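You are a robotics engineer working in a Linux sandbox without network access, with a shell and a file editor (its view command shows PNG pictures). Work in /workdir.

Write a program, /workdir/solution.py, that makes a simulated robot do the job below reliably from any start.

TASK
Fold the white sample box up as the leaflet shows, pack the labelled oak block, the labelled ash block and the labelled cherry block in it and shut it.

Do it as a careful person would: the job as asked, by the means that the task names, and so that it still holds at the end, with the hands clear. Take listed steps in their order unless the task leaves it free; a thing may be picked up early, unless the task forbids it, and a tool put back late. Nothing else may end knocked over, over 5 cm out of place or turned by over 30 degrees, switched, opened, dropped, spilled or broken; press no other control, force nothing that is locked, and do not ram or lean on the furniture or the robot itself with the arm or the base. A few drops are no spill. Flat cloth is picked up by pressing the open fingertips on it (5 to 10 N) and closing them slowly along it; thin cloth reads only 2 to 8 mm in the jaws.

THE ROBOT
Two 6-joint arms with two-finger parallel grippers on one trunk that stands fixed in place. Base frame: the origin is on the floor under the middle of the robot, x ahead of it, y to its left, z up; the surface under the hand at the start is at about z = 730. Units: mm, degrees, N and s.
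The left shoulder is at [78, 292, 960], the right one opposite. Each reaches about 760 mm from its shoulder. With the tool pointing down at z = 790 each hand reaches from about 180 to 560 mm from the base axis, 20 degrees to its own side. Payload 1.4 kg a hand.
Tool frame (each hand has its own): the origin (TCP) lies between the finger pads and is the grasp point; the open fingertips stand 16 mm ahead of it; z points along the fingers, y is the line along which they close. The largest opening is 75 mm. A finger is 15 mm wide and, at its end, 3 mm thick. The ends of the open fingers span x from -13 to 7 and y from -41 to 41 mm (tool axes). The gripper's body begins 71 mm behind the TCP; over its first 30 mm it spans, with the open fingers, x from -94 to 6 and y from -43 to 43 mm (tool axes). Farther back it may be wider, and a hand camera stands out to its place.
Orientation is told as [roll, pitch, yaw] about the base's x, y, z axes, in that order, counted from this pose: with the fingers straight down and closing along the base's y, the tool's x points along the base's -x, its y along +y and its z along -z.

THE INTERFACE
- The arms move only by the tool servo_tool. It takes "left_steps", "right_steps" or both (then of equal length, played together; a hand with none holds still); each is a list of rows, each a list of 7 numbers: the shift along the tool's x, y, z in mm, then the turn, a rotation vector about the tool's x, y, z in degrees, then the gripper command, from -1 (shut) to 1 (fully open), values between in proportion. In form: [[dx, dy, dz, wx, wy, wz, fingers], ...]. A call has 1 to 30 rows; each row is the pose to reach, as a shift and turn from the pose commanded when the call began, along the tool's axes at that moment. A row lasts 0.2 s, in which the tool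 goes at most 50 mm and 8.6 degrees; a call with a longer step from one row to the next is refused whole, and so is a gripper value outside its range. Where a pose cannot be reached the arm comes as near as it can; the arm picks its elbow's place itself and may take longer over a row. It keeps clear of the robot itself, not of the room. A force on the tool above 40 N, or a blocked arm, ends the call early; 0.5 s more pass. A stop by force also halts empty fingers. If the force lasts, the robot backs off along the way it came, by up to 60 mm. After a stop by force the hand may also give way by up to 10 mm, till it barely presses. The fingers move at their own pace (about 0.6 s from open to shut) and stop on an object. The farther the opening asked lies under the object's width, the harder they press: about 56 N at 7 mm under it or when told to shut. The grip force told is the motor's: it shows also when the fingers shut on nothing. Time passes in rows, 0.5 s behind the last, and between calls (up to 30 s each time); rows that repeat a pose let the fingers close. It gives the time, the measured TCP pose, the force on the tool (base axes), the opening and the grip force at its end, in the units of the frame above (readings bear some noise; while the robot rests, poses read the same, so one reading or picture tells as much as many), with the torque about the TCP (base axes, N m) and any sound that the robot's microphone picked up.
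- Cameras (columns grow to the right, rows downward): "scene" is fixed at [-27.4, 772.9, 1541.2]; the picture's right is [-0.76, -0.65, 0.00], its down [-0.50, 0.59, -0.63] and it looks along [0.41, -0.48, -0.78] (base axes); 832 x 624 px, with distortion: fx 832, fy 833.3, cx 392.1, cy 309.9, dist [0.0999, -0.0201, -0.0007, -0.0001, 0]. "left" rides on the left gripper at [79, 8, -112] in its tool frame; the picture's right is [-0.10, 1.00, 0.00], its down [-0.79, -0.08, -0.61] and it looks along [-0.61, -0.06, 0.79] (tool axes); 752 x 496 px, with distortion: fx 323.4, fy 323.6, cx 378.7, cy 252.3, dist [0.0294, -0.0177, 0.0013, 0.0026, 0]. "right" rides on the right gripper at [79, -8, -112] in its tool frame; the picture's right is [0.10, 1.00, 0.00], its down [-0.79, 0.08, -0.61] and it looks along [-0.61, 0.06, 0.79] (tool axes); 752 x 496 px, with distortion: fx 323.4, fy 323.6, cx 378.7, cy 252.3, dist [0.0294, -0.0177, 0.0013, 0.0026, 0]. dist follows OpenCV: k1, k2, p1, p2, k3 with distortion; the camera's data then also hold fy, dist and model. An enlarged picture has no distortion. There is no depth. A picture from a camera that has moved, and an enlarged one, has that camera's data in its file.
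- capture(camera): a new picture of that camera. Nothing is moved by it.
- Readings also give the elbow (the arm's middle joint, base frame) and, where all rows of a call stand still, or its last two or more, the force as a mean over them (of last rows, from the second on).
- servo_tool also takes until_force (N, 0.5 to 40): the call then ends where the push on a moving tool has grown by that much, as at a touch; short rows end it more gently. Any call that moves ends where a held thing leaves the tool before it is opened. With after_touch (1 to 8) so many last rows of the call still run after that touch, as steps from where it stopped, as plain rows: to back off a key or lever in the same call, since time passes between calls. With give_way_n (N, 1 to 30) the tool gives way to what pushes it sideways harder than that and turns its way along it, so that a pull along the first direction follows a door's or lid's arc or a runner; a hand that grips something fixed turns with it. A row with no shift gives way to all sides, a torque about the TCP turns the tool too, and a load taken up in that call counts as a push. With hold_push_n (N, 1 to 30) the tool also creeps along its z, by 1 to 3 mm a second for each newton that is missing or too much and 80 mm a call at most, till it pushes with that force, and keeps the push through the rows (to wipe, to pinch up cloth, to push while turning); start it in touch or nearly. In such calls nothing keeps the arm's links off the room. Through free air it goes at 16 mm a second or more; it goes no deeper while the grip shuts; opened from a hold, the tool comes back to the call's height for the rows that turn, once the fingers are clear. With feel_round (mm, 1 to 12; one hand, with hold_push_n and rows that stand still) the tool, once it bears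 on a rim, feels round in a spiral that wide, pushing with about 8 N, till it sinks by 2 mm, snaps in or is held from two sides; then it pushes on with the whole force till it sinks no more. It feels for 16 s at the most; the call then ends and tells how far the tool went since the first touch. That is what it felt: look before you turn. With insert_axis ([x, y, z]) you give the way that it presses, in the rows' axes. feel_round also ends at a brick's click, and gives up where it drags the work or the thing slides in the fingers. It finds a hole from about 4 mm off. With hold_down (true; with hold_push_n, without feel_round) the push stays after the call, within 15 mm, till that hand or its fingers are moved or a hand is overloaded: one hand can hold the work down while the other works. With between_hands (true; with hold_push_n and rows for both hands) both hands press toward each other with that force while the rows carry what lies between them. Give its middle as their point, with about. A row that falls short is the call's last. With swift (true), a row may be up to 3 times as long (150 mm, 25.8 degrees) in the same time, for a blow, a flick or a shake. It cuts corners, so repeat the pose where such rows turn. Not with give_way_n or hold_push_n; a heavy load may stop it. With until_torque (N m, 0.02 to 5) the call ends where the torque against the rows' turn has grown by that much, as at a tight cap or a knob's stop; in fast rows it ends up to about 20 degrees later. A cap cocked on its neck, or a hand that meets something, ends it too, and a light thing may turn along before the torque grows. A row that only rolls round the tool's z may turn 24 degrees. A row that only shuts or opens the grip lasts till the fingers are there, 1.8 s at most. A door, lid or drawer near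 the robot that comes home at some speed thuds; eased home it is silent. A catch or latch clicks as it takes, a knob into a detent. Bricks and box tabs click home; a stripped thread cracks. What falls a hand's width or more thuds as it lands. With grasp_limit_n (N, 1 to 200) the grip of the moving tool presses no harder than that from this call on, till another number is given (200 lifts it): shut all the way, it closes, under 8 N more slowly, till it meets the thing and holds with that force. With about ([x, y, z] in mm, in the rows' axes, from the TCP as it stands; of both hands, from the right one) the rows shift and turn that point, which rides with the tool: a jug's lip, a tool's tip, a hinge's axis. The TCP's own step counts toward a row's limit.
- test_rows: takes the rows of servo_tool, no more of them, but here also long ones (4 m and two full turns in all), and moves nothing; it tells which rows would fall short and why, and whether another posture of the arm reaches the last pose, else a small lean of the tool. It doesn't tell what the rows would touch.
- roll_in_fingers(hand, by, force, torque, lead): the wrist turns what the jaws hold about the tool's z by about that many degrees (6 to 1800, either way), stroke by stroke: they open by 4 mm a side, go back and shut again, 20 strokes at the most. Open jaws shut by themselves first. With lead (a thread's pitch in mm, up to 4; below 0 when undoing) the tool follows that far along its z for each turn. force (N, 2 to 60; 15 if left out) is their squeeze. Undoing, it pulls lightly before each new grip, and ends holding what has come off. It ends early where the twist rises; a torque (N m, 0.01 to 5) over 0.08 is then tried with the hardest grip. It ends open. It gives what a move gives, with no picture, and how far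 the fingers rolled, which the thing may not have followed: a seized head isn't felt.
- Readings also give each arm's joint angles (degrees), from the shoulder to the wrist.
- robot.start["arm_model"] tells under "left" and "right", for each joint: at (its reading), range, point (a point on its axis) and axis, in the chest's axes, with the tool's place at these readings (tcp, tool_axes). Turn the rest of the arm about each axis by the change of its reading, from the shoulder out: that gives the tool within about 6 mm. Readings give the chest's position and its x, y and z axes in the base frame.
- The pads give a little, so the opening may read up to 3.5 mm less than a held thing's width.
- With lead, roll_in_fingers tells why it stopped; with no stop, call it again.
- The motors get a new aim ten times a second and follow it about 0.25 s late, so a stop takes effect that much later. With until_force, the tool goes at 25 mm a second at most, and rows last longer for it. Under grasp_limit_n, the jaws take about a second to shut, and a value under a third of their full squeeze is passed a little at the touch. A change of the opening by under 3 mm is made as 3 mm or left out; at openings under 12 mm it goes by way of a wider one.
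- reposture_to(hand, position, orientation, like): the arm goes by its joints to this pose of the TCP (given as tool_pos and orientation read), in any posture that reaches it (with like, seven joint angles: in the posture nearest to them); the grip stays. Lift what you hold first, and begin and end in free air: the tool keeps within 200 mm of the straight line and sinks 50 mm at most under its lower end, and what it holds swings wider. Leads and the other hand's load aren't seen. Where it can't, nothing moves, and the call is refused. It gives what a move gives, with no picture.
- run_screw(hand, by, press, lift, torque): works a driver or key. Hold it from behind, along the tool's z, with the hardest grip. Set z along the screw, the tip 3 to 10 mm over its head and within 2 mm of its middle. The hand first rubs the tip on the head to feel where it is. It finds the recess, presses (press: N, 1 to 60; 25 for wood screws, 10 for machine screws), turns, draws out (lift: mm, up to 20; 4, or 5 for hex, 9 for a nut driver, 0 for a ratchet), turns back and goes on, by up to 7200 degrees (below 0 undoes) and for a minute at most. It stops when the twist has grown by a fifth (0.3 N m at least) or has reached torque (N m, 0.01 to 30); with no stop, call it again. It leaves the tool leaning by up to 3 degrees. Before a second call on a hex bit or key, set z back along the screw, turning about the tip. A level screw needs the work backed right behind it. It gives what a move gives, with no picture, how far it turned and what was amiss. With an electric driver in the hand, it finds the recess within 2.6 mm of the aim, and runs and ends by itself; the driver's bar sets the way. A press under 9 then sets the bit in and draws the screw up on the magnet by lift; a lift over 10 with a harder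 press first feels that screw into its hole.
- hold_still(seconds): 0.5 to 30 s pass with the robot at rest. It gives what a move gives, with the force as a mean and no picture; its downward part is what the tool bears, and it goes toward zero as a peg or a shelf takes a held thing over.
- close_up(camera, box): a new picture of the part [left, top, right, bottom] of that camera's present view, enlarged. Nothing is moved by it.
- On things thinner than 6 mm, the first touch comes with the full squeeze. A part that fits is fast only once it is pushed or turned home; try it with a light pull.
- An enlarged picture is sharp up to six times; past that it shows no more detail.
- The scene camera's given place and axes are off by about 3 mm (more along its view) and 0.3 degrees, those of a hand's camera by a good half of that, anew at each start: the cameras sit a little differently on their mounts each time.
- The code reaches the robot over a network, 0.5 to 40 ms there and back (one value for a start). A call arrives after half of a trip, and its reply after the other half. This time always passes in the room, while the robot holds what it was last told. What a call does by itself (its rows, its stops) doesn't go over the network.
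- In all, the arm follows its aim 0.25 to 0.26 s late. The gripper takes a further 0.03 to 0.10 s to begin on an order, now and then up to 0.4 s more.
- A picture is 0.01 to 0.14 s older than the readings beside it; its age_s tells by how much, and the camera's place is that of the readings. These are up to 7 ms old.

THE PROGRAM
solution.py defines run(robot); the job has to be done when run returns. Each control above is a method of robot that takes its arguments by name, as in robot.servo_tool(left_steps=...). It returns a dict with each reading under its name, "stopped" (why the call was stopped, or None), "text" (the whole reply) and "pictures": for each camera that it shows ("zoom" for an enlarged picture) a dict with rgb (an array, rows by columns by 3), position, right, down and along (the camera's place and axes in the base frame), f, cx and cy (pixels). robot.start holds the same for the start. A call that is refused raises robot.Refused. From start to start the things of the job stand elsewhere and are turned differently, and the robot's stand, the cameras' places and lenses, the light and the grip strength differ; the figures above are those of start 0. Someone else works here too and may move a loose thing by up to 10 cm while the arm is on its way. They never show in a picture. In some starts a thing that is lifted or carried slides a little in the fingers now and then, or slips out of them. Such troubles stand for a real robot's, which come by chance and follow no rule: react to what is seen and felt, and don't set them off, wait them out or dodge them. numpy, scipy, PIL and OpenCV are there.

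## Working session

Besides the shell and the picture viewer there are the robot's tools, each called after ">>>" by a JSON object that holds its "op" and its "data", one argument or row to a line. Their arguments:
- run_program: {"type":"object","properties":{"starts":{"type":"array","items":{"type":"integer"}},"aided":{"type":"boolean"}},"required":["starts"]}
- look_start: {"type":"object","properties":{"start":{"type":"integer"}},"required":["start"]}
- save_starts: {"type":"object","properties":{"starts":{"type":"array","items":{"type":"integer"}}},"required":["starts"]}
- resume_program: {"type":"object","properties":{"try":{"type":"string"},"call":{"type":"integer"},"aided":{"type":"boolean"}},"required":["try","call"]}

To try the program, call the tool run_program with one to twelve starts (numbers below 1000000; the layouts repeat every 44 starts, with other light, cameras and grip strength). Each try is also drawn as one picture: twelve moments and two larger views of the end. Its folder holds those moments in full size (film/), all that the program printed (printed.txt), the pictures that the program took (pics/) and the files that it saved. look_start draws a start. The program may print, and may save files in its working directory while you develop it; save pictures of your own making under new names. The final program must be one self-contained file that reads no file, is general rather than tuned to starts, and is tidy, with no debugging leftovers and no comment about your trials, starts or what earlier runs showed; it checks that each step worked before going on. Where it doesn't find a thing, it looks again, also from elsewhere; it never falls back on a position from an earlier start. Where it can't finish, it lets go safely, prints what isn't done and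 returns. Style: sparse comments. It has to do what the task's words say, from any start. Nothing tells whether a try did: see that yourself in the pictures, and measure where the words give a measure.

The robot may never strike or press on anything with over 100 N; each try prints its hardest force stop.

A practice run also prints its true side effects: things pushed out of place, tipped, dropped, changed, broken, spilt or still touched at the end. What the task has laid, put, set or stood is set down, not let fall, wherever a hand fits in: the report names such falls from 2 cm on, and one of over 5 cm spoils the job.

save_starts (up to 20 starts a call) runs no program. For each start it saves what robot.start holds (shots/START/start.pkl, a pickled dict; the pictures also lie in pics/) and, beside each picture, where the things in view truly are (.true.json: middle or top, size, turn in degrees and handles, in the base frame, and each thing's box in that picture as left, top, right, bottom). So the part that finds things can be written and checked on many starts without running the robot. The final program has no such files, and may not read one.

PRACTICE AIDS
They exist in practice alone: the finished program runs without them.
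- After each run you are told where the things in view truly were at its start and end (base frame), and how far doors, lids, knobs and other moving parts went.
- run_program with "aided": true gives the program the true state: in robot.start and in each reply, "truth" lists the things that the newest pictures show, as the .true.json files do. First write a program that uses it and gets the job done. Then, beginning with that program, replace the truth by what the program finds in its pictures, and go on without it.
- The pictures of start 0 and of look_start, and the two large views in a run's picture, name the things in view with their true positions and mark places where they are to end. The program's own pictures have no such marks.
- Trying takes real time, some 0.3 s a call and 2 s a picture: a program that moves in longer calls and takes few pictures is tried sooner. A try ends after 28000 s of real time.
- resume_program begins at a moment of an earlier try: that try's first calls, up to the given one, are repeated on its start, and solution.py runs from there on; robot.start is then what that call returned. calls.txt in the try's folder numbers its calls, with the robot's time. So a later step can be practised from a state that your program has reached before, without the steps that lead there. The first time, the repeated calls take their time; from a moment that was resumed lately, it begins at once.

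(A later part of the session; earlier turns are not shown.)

```bash
cd /workdir && wc -l src/*.py exp/e33.py exp/e34.py exp/e35.py && cat tools/mk.sh && cat src/core.py
```

```text
   355 src/core.py
    69 src/dbg.py
    94 src/dev0.py
    39 src/dev1.py
    84 src/find.py
   365 src/fold.py
   108 src/lid.py
    80 src/model.py
   259 src/place.py
   143 src/plan.py
   319 src/see.py
    48 exp/e33.py
    29 exp/e34.py
    29 exp/e35.py
  2021 total
#!/bin/bash
cat src/core.py src/model.py src/plan.py src/place.py src/fold.py src/lid.py src/dbg.py "$@" > solution.py; python3 -m py_compile solution.py
"""Folds the sample box, packs the three blocks in it and shuts it."""
import re
from collections import namedtuple

import cv2
import numpy as np
from scipy.ndimage import map_coordinates
from scipy.optimize import least_squares
from scipy.spatial.distance import cdist

TABLE = 730.0
UP = np.array([0.0, 0.0, 1.0])
NONE = np.zeros(3)


class Trouble(Exception):
    """A step that could not be done."""


class NoWay(Trouble):
    """No clear way was found."""


# ---------------------------------------------------------------- geometry

def vec(*values):
    return np.array(values, float)


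def unit(v):
    return np.asarray(v, float) / np.linalg.norm(v)


def rv(degrees):
    return cv2.Rodrigues(np.radians(np.asarray(degrees, float)))[0]


def turn_of(R):
    w = vec(R[2, 1] - R[1, 2], R[0, 2] - R[2, 0], R[1, 0] - R[0, 1]) / 2
    sine, cosine = np.linalg.norm(w), (np.trace(R) - 1) / 2
    if cosine < -0.99:
        return np.degrees(cv2.Rodrigues(np.ascontiguousarray(R))[0].ravel())
    return np.degrees(w * (np.arctan2(sine, cosine) / sine if sine > 1e-9 else 1.0))


def T(R=np.eye(3), p=NONE):
    M = np.eye(4)
    M[:3, :3] = R
    M[:3, 3] = p
    return M


def inv(M):
    return T(M[:3, :3].T, -M[:3, :3].T @ M[:3, 3])


def apply(M, points):
    return np.asarray(points, float) @ M[:3, :3].T + M[:3, 3]


def about(point, degrees):
    R = rv(degrees)
    return T(R, point - R @ point)


def squared(R):
    U, _, V = np.linalg.svd(R)
    return U @ V


def blend(A, B, share):
    R = A[:3, :3] @ rv(turn_of(A[:3, :3].T @ B[:3, :3]) * share)
    return T(R, A[:3, 3] + (B[:3, 3] - A[:3, 3]) * share)


def gap(A, B):
    return np.linalg.norm(B[:3, 3] - A[:3, 3]), np.linalg.norm(turn_of(A[:3, :3].T @ B[:3, :3]))


def flat_pose(x, y, yaw, z=TABLE):
    return T(rv([0, 0, yaw]), [x, y, z])


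def yaw_of(M):
    return np.degrees(np.arctan2(M[1, 0], M[0, 0]))


def wrap(angle, period=360.0):
    return (angle + period / 2) % period - period / 2


def cos(degrees):
    return np.cos(np.radians(degrees))


def sin(degrees):
    return np.sin(np.radians(degrees))


# ---------------------------------------------------------------- the arms

DOWN = np.diag([-1.0, 1.0, -1.0])
TIP = vec(1.5, 0, 16)
JOINTS = [0, 1, 3, 4, 5, 6]
STIFFNESS = np.radians([80, 80, 80, 10, 10, 10])  # N m per degree
FRICTION = vec(0.25, 1.0, 0.6, 0.5, 0.48, 0.42)  # degrees of lag
GIVE = 0.16  # mm per N that the readings don't show

# A pose of the tool, the force it is to exert at the tool point `at`, and its opening.
Aim = namedtuple('Aim', 'pose force at opening', defaults=(NONE, TIP, None))


def stacked(aims):
    return Aim(*(np.array(column, float) for column in zip(*aims)))


def moved(frame, aim):
    return aim._replace(pose=frame @ aim.pose, force=aim.force @ frame[:3, :3].T)


def lifted(aim, height):
    return aim._replace(pose=T(p=UP * height) @ aim.pose, force=NONE)


def pressing(aim, press, sideways=NONE):
    return aim._replace(pose=T(p=-UP * GIVE * press) @ aim.pose, force=sideways - press * UP)


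def placed(point, R, at=TIP):
    return T(R, np.asarray(point, float) - R @ at)


def leaning(heading, lean):
    """Fingers level with each other, pointing down and by `lean` toward the heading."""
    return rv([0, 0, heading]) @ rv([0, -lean, 0]) @ DOWN


def sole(lean):
    return vec(1.5 + 5.5 * np.clip(lean / 5, -1, 1), 0, 16)


class Kinematics:
    def __init__(self, model, chest):
        self.axes = np.array([unit(a) for a in np.array(model['axis'])[JOINTS]])
        self.points = p = np.array(model['point'])[JOINTS] + chest
        self.zero = np.array(model['at'])[JOINTS]
        self.limits = np.array(model['range'], float)[JOINTS]
        self.tool = T(squared(np.array(model['tool_axes']).T), np.array(model['tcp']) + chest)
        wrist = p[5] + self.axes[5] * ((p[4] - p[5]) @ self.axes[5])
        self.wrist = apply(inv(self.tool), wrist)
        self.lengths = np.linalg.norm([p[2] - p[1], p[3] - p[2], wrist - p[3]], axis=1)
        self.neck = np.linalg.norm((p[1] - p[0])[:2])
        shapes = self.shape(self.pose(self.zero + np.eye(7, 6, -1)))[0]
        self.signs = np.sign(np.diag(shapes[1:] - shapes[0]))
        self.origin = self.zero - self.signs * shapes[0]

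    def chain(self, q):
        """The tool's pose, and each joint's axis and a point on it; q may hold many postures."""
        M, axes, points = np.broadcast_to(np.eye(4), q.shape[:-1] + (4, 4)), [], []
        for axis, point, angle in zip(self.axes, self.points, (q - self.zero).T):
            axes.append(M[..., :3, :3] @ axis)
            points.append(M[..., :3, :3] @ point + M[..., :3, 3])
            K = np.zeros((4, 4))
            K[:3] = np.c_[np.cross(np.eye(3), axis), np.cross(point, axis)]
            M = M @ (np.eye(4) + np.multiply.outer(sin(angle), K) + np.multiply.outer(1 - cos(angle), K @ K))
        return M @ self.tool, np.stack(axes, -2), np.stack(points, -2)

    def pose(self, q):
        return self.chain(q)[0]

    def torques(self, q, force, at):
        M, axes, points = self.chain(q)
        point = (M[..., :3, :3] @ at[..., None])[..., 0] + M[..., :3, 3]
        return (np.cross(axes, point[..., None, :] - points) * force[..., None, :]).sum(-1) / 1000

    def shape(self, poses):
        """For many poses at once: the links' angles, the reach left, and shoulder, elbow and wrist points."""
        upper, fore, hand = self.lengths
        x, z = poses[:, :3, 0], poses[:, :3, 2]
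        wrist = poses[:, :3, :3] @ self.wrist + poses[:, :3, 3]
        heading = np.arctan2(*(wrist - self.points[0])[:, 1::-1].T)
        out = np.c_[np.cos(heading), np.sin(heading), 0 * heading]

        def ray(rise):
            return out * np.cos(rise)[:, None] + UP * np.sin(rise)[:, None]
        shoulder = vec(*self.points[0][:2], self.points[1][2]) + self.neck * out
        pitch = np.arctan2((z * out).sum(1), -z[:, 2]) - np.pi / 2
        knuckle = wrist - hand * ray(pitch)
        d = knuckle - shoulder
        span = np.linalg.norm(d, axis=1)
        rise = np.arctan2(d[:, 2], (d * out).sum(1)) + np.arccos(
            np.clip((upper ** 2 + span ** 2 - fore ** 2) / (2 * upper * span), -1, 1))
        bend = np.arccos(np.clip((span ** 2 - upper ** 2 - fore ** 2) / (2 * upper * fore), -1, 1))
        across = ray(pitch + np.pi / 2)
        sway = np.arcsin(np.clip((z * np.cross(UP, out)).sum(1), -1, 1))
        roll = np.arctan2((np.cross(x, across) * z).sum(1), -(x * across).sum(1))
        angles = np.degrees(np.c_[heading, rise, bend, rise - bend - pitch, sway, roll])
        return angles, upper + fore - span, (shoulder, shoulder + upper * ray(rise), knuckle, wrist, across)

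    def inverse(self, poses):
        """Joint angles for each pose, and the degrees left to the nearest limit."""
        angles, reach, _ = self.shape(poses)
        q = self.origin + self.signs * angles
        slack = np.minimum(q - self.limits[:, 0], self.limits[:, 1] - q).min(1)
        return q, np.minimum(slack, reach / 2 - 1)


class Arm:
    """Plans in true coordinates and makes up for joint offsets, friction and softness."""

    def __init__(self, cell, hand):
        start = cell.robot.start
        self.cell, self.hand = cell, hand
        self.kin = Kinematics(start['arm_model'][hand], vec(0, 0, round(start['chest position'][2])))
        self.offset, self.bias, self.lag = np.zeros(6), vec(0, 0, -0.3, 0, 0, 0), FRICTION.copy()
        self.opening, self.adrift, self.laden = self.read('opening'), False, False
        self.rest, self.brace = vec(-15, -5, 95, 70, 90, 0), None
        self.mount = inv(self.kin.pose(self.joints())) @ camera_pose(start['pictures'][hand])
        self.restart()

    def read(self, name):
        return self.cell.reply[f'{self.hand}_{name}']

    def joints(self):
        return np.array(self.read('joint angles'))[JOINTS]

    def read_pose(self):
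        roll, pitch, yaw = self.read('orientation')
        return T(rv([0, 0, yaw]) @ rv([0, pitch, 0]) @ rv([roll, 0, 0]) @ DOWN, self.read('tool_pos'))

    def restart(self):
        self.sent, self.q = self.read_pose(), self.joints()
        self.side, self.torque, self.force = np.zeros(6), np.zeros(6), NONE

    def pose(self):
        return self.kin.pose(self.joints() + self.offset)

    def goal(self):
        return self.kin.pose(self.q + self.offset)

    def command(self, q, torque):
        self.side = np.clip(self.side + (q - self.q) / 0.05, -1, 1)
        self.q, self.torque = q, torque
        row = {self: (self.kin.pose(q + self.bias + self.lag * self.side + torque / STIFFNESS), self.opening)}
        if self.brace:
            arm, hold = self.brace
            row.update(arm.command(arm.q, arm.kin.torques(arm.q, hold.force - self.force * (0.5, 0.5, 0), hold.at)))
        return row

    def solve(self, pose):
        (q,), (slack,) = self.kin.inverse(pose[None])
        if slack < -4:
            raise Trouble('a pose is out of the %s arm\'s reach' % self.hand)
        return q - self.offset

    def row(self, aim):
        q, self.force = self.solve(aim.pose), aim.force
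        return self.command(q, self.kin.torques(q, aim.force, aim.at))

    def move(self, *aims, step=30.0, turn=6.0, hold=0, ease=False, **options):
        """Goes through the aims in straight lines."""
        rows = []
        for aim in aims:
            self.solve(aim.pose)
        for aim in aims:
            A, B, torque, force = self.goal() @ T(p=aim.at), aim.pose @ T(p=aim.at), self.torque, self.force
            change = np.abs(self.kin.torques(self.q, aim.force, aim.at) - torque).max()
            count = int(np.ceil(max(*np.divide(gap(A, B), (step, turn)), change / 0.7, 1.0) - 0.01))
            self.opening = self.opening if aim.opening is None else aim.opening
            shares = np.arange(1, count + 1) / count
            if ease and aim is aims[-1]:
                shares = np.r_[shares[:-1], 1 - vec(0.45, 0.15, 0.03, 0) / count]
            for share in shares:
                q = self.kin.inverse((blend(A, B, share) @ T(p=-aim.at))[None])[0][0] - self.offset
                self.force = force + share * (aim.force - force)
                rows.append(self.command(q, torque + share * (self.kin.torques(q, aim.force, aim.at) - torque)))
        self.send(rows + rows[-1:] * hold, **options)

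    def follow(self, aims, limit=8.0, gain=0.7, **options):
        """Goes from aim to aim against a load, adding what force it takes to stay on the way."""
        extra = NONE
        for aim in aims:
            self.move(aim._replace(force=aim.force + extra), **options)
            levers = self.kin.torques(self.q, np.eye(3), aim.at)
            give = levers / STIFFNESS @ levers.T * np.radians(1000) + GIVE * np.eye(3)
            extra = extra + gain * np.linalg.solve(give, apply(aim.pose, aim.at) - apply(self.pose(), aim.at))
            extra = extra * min(1, limit / np.linalg.norm(extra))
            self.cell.spy(self, extra, aim.at)  #D

    def swing(self, *stops, pace=7.0):
        rows = []
        for q in stops:
            start = self.q
            count = int(np.ceil(max(np.abs((q - start) / [0.8, 0.8, 1, 1, 1, 1.2]).max() / pace, 1)))
            rows += [self.command(start + (q - start) * (i + 1) / count, np.zeros(6)) for i in range(count)]
        self.send(rows)

    def grip(self, opening, hold=0, **options):
        self.opening = opening
        self.send([self.command(self.q, self.torque)] * (1 + hold), **options)

    def settle(self, within=1.5):
        """In free air, corrects what the readings say is left of the way."""
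        for _ in range(2):
            shift, turn = gap(self.pose() @ T(p=TIP), self.goal() @ T(p=TIP))
            if shift < within and turn < 0.4 * within:
                return
            error = np.clip(self.q - self.joints(), -1.2, 1.2)
            before = self.bias + self.lag * self.side
            self.side = np.where(np.abs(error) > 0.25, np.sign(error), self.side)
            self.bias = np.clip(self.bias + 0.5 * error, -1.2, 1.2)
            after = self.bias + self.lag * self.side
            self.send([{self: (self.kin.pose(self.q + before + (after - before) * share), self.opening)}
                       for share in (0.55, 0.8, 0.93, 1.0)])

    def send(self, rows, **options):
        """Each row tells the pose to command and the opening, for this arm and for one that braces it."""
        arms, again = list(rows[0]), 0
        while rows:
            steps, last = [], {arm: arm.sent for arm in arms}
            for row in rows:
                count = int(max(max(np.divide(gap(last[arm], row[arm][0]), (49.0, 8.4))) for arm in arms)) + 1
                steps += [{arm: (blend(last[arm], row[arm][0], (i + 1) / count), row[arm][1]) for arm in arms}
                          for i in range(count)]
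                last = {arm: row[arm][0] for arm in arms}
            tables, rows = {}, steps[30:]
            for arm in arms:
                back, table = inv(arm.sent), tables.setdefault(arm.hand + '_steps', [])
                for arm.sent, opening in (step[arm] for step in steps[:30]):
                    D = back @ arm.sent
                    table.append([float(x) for x in (*D[:3, 3], *turn_of(D[:3, :3]), opening / 37.5 - 1)])
            reply = self.cell.reply = self.cell.robot.servo_tool(**tables, **options)
            self.cell.heard += reply.get('heard') or ''
            short = [float(mm) + 4 * float(degrees)
                     for mm, degrees in re.findall(r'short by ([\d.]+) mm and ([\d.]+) degrees', reply['text'])]
            for arm in arms:
                arm.adrift |= bool(short or reply['stopped'])
            # A pad that merely comes off the card stops the call too.
            parted = re.search(r'row (\d+).*left the tool', reply['stopped'] or '')
            if parted and not self.laden and again < 4:
                rows, again = steps[max(int(parted.group(1)) - 2, 0):], again + 1
                for arm in arms:
                    arm.sent = arm.read_pose()
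            elif reply['stopped'] or max(short, default=0) > 12:
                for arm in arms:
                    arm.restart()
                raise Trouble('the %s arm was stopped' % self.hand)

    def anchor(self):
        """In free air after a stop: commands a known pose, from which the rows count again."""
        R = self.sent[:3, :3] @ DOWN
        angles = np.degrees([np.arctan2(R[2, 1], R[2, 2]), -np.arcsin(R[2, 0]), np.arctan2(R[1, 0], R[0, 0])])
        self.cell.reply = self.cell.robot.reposture_to(hand=self.hand, position=self.sent[:3, 3].tolist(),
                                                       orientation=angles.tolist(), like=list(self.read('joint angles')))
        self.adrift = False
```

```bash
cd /workdir && cat src/model.py src/plan.py
```

```text
# ---------------------------------------------------------------- the blank
# Box axes: u across the box, v from its front toward the lid, w up from the table.

CARD = 3.0


def mirrored(points):
    return points + [(-u, v) for u, v in points[::-1]]


def make_panels():
    """name: (parent, point on the crease, crease axis, outline, outline edges that are creases)"""
    panels = {
        'base': (None, None, None, mirrored([(96.5, -86.5), (96.5, 86.5)]), range(4)),
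        'front': ('base', (0, -86.5), (-1, 0), mirrored([(97.5, -134.7), (97.5, -86.5)]), (1, 3)),
        'top': ('front', (0, -134.7), (-1, 0), mirrored([(93.2, -141.4), (93.2, -134.7)]), (1, 3)),
        'inner': ('top', (0, -141.4), (-1, 0),
                  mirrored([(35.0, -186.0), (37.0, -189.2), (68.2, -189.2), (70.2, -186.0), (90.3, -186.0),
                            (93.0, -141.4)]), (5,)),
        'back': ('base', (0, 86.5), (1, 0), mirrored([(96.2, 86.5), (96.2, 134.7)]), (1, 3)),
        'lid': ('back', (0, 134.7), (1, 0), mirrored([(92.2, 134.7), (92.2, 297.2)]), range(4)),
        'tuck': ('lid', (0, 297.2), (1, 0), mirrored([(86.7, 297.2), (75.3, 336.3)]), (3,)),
    }
    for tag, s in (('+', 1), ('-', -1)):
        def half(points):
            return [(s * u, v) for u, v in points]
        panels['side' + tag] = ('base', (s * 96.5, 0), (0, -s),
                                half([(96.5, -83.2), (143.5, -83.2), (143.5, 83.2), (96.5, 83.2)]), (0, 2, 3))
        panels['front ear' + tag] = ('side' + tag, (0, -83.2), (-1, 0),
                                     half([(99.6, -83.2), (99.6, -142.2), (131.8, -142.2), (141.8, -122.0),
                                           (141.8, -83.2)]), (4,))
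        panels['back ear' + tag] = ('side' + tag, (0, 83.2), (1, 0),
                                    half([(99.6, 83.2), (99.6, 138.3), (132.0, 138.3), (141.8, 118.3),
                                          (141.8, 83.2)]), (4,))
        panels['wing' + tag] = ('lid', (s * 92.2, 0), (0, -s),
                                half([(92.2, 140.7), (99.5, 142.0), (107.0, 147.3), (115.3, 156.5),
                                      (123.5, 169.3), (131.7, 185.3), (131.7, 274.5), (92.2, 290.2)]), (7,))
    return panels


PANELS = make_panels()
CREASES = [name for name in PANELS if name != 'base']
SLOTS = [[(s * 34.4, -77.2), (s * 70.8, -77.2), (s * 70.8, -81.7), (s * 34.4, -81.7)] for s in (1, -1)]


def family(name):
    return [name] + [kin for child in CREASES if PANELS[child][0] == name for kin in family(child)]


def panel_frames(angles):
    """For each panel, the motion that takes its place in the flat blank to its folded place."""
    frames = {'base': np.eye(4)}
    for name in CREASES:
        parent, point, axis = PANELS[name][:3]
        p = np.array([*point, CARD / 2])
        R = rv(np.array([*axis, 0.0]) * angles.get(name, 0.0))
        frames[name] = frames[parent] @ T(R, p - R @ p)
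    return frames


def face_samples(spacing=12.0):
    samples = {}
    for name, panel in PANELS.items():
        outline = np.array(panel[3], np.float32)
        low, high = outline.min(0), outline.max(0)
        u, v = (np.linspace(a, b, int((b - a) / spacing) + 2) for a, b in zip(low, high))
        samples[name] = np.array([(x, y, CARD / 2) for x in u for y in v
                                  if cv2.pointPolygonTest(outline, (float(x), float(y)), True) > -2])
    return samples


FACE_POINTS = face_samples()


def card_points(angles, names=PANELS, above=8.0):
    """Points of the panels that stand up from the table, in box axes."""
    frames = panel_frames(angles)
    points = np.concatenate([apply(frames[name], FACE_POINTS[name]) for name in names])
    return np.r_[points[points[:, 2] > above], [(0, 0, -500)]]

# ---------------------------------------------------------------- keeping clear

# Balls in tool axes (x, y, z, radius); a finger's y counts outward from its pad.
FINGER = np.array([(1.5, 1, 10, 6), (-3, 3, -3, 9), (-3, 4, -20, 11), (-22, 4, -14, 9), (-5, 9, -42, 14),
                   (-42, 7, -36, 13), (-30, 12, -56, 15), (-66, 10, -52, 13), (-89, 14, -64, 15), (-44, 12, -74, 15),
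                   (-3, 15, -57, 13)])
HOUSING = np.array([(x, y, -75, 22) for x in (-10, -44, -78) for y in (-24, 24)]
                   + [(-44, 0, z, 33) for z in (-112, -145, -175)]
                   + [(5, 0, -122, 13), (32, 0, -122, 12), (58, 0, -122, 12), (87, 0, -123, 19)])
HAND = np.r_[FINGER, FINGER * vec(1, -1, 1, 1), HOUSING][:, :3]
SPREAD = np.outer(np.repeat([0.5, -0.5, 0], [len(FINGER), len(FINGER), len(HOUSING)]), [0, 1, 0])
RADII = np.r_[FINGER[:, 3], FINGER[:, 3], HOUSING[:, 3], 34, 36, 36, 44, 42, 42, 42, 42, 46, 42, 42]
TIPS = [0, 1, len(FINGER), len(FINGER) + 1]
PLATFORM = vec(-300, -440, 795), vec(175, 440, 868)


def balls(arm, poses, opening):
    """Centres of the balls that cover the arm, for each pose."""
    own = HAND + np.multiply.outer(opening, SPREAD)
    shoulder, elbow, knuckle, wrist, across = arm.kin.shape(poses)[2]
    links = ([wrist + 74 * across, (2 * wrist + knuckle) / 3 + 66 * across, (2 * wrist + knuckle) / 3 - 10 * across]
             + [knuckle + (elbow - knuckle) * k for k in np.linspace(0, 1, 6)]
             + [elbow + (shoulder - elbow) * k for k in (0.25, 0.5)])
    return np.concatenate([own @ poses[:, :3, :3].transpose(0, 2, 1) + poses[:, None, :3, 3], np.stack(links, 1)], 1)


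def outside(points, low, high):
    d = np.maximum(low - points, points - high)
    return np.linalg.norm(np.maximum(d, 0), axis=-1) + np.minimum(d.max(-1), 0)


def apart(centres, points, radii=0.0):
    """For each set of balls, its distance from the points."""
    return ((cdist(centres.reshape(-1, 3), points) - radii).min(1).reshape(len(centres), -1) - RADII).min(1)


def body_room(arm, centres):
    """How far the balls are from the robot's platform, and the hand from its own shoulder and upper arm."""
    hand, shoulder = centres[:, :len(HAND)], arm.kin.points[0] * (1, 1, 0)
    own = np.concatenate([centres[:, -2:], np.broadcast_to(shoulder + np.outer((890, 960), UP), (len(centres), 2, 3))], 1)
    near = np.linalg.norm(hand[:, :, None] - own[:, None], axis=-1) - RADII[:len(HAND), None] - (42, 42, 58, 70)
    return np.minimum((outside(centres, *PLATFORM) - RADII).min(1), near.min((1, 2)))


def room(cell, arm, poses, opening):
    """For each pose, how far the arm is from its limits and from the fixed things."""
    centres = balls(arm, poses, opening)
    margins = [2 * arm.kin.inverse(poses)[1], body_room(arm, centres),
               np.delete(centres[..., 2] - RADII - TABLE, TIPS, 1).min(1) * 3]
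    for frame, low, high in cell.obstacles.values():
        margins.append((outside(apply(inv(frame), centres), low, high) - RADII).min(1))
    return np.min(margins, 0)


def loaded(cell, arm, aims):
    """Room for the stacked aims and for the poses commanded to exert their forces, and how far those lead."""
    q = arm.kin.inverse(aims.pose)[0] - arm.offset
    led = arm.kin.pose(q + arm.kin.torques(q, aims.force, aims.at) / STIFFNESS)
    centres = balls(arm, led, aims.opening)
    margin = np.min([room(cell, arm, aims.pose, aims.opening), 4 * arm.kin.inverse(led)[1] + 4, body_room(arm, centres)], 0)
    return margin, centres, np.linalg.norm(led[:, :3, 3] - aims.pose[:, :3, 3], axis=1)


def backed(pose, distance):
    return pose @ T(p=-UP * distance)


def raised(pose, height):
    return T(p=UP * max(0.0, TABLE + height - apply(pose, TIP)[2])) @ pose


def way_room(cell, arm, stops):
    """The least room on a way that goes by the joints from stop to stop."""
    q = np.concatenate([np.linspace(a, b, int(np.abs(b - a).max() / 3) + 2)[1:] for a, b in zip(stops, stops[1:])])
    poses, other = arm.kin.pose(q + arm.offset), cell.other(arm)
    centres = balls(arm, poses, arm.opening)
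    return min(room(cell, arm, poses, arm.opening).min(), apart(centres, cell.card()).min(),
               apart(centres, balls(other, other.pose()[None], other.opening)[0], RADII).min() - 8)


def travel(cell, arm, pose):
    """Through the air to the pose, by the shortest way that is clear."""
    def joints(M):
        (q,), (slack,) = arm.kin.inverse(M[None])
        return q - arm.offset if slack > -1 else None
    if arm.adrift:
        arm.anchor()
    here, end = arm.goal(), joints(pose)
    if end is None:
        raise Trouble('a pose is out of reach')
    ways = [[arm.q, end]]
    for height in (90, 140, 200):
        for a, b in ((raised(here, height), raised(pose, height)),
                     (backed(here, height - 50), backed(pose, height - 50))):
            stops = [q for q in (joints(a), joints(b)) if q is not None]
            ways += [[arm.q, *stops, end]]
    plain, dice = ways[1:], np.random.default_rng(0)
    for i in range(150):
        way = plain[i % len(plain)]
        middle = (way[1] + way[-2] + arm.rest * i / 75) / (2 + i / 75) + dice.normal(0, 8 + i / 8, 6)
        if np.all(np.abs(middle - arm.kin.limits.mean(1)) < np.ptp(arm.kin.limits, axis=1) / 2 - 4):
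            ways.append([way[0], way[1], middle, way[-2], way[-1]])
    enough = min(16.0, way_room(cell, arm, [end, end]) - 2, way_room(cell, arm, [arm.q, arm.q]) - 2)
    margins = []
    for i, way in enumerate(ways):
        margins.append(way_room(cell, arm, way))
        if max(margins) >= enough - i / 25:
            break
    if max(margins) < min(enough - 5, 0):
        raise NoWay('there is no clear way for the %s arm' % arm.hand)
    arm.swing(*ways[int(np.argmax(margins))][1:])


def retreat(cell, arm, distance):
    """Draws the hand back and up, as far as the arm can and by the line that has most room."""
    here, other = arm.goal(), cell.other(arm)
    others, options = balls(other, other.goal()[None], other.opening)[0], []
    for upward in (0.5, 0.0, 1.0):
        way = unit(upward * UP - (1 - upward) * here[:3, 2]) * distance
        poses = np.array([T(p=way * share) @ here for share in np.linspace(0, 1, 9)])
        margin = np.minimum(room(cell, arm, poses, arm.opening), apart(balls(arm, poses, arm.opening), others, RADII) - 4)
        count = np.argmax(np.r_[margin < min(margin[0], 2) - 1, True])
        options.append((count, poses[count - 1]))
    arm.move(Aim(max(options, key=lambda option: option[0])[1]), step=15)


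def park(cell, arm):
    if np.abs(arm.q - arm.rest).max() > 3:
        travel(cell, arm, arm.kin.pose(arm.rest + arm.offset))


def bring(cell, arm, aim):
    """To the aim, with the other arm sent to rest if it is in the way."""
    arm.opening = aim.opening
    other = cell.other(arm)
    if apart(balls(arm, aim.pose[None], aim.opening), balls(other, other.pose()[None], other.opening)[0], RADII) < 20:
        park(cell, other)
    try:
        travel(cell, arm, aim.pose)
    except NoWay:
        park(cell, other)
        travel(cell, arm, aim.pose)
```

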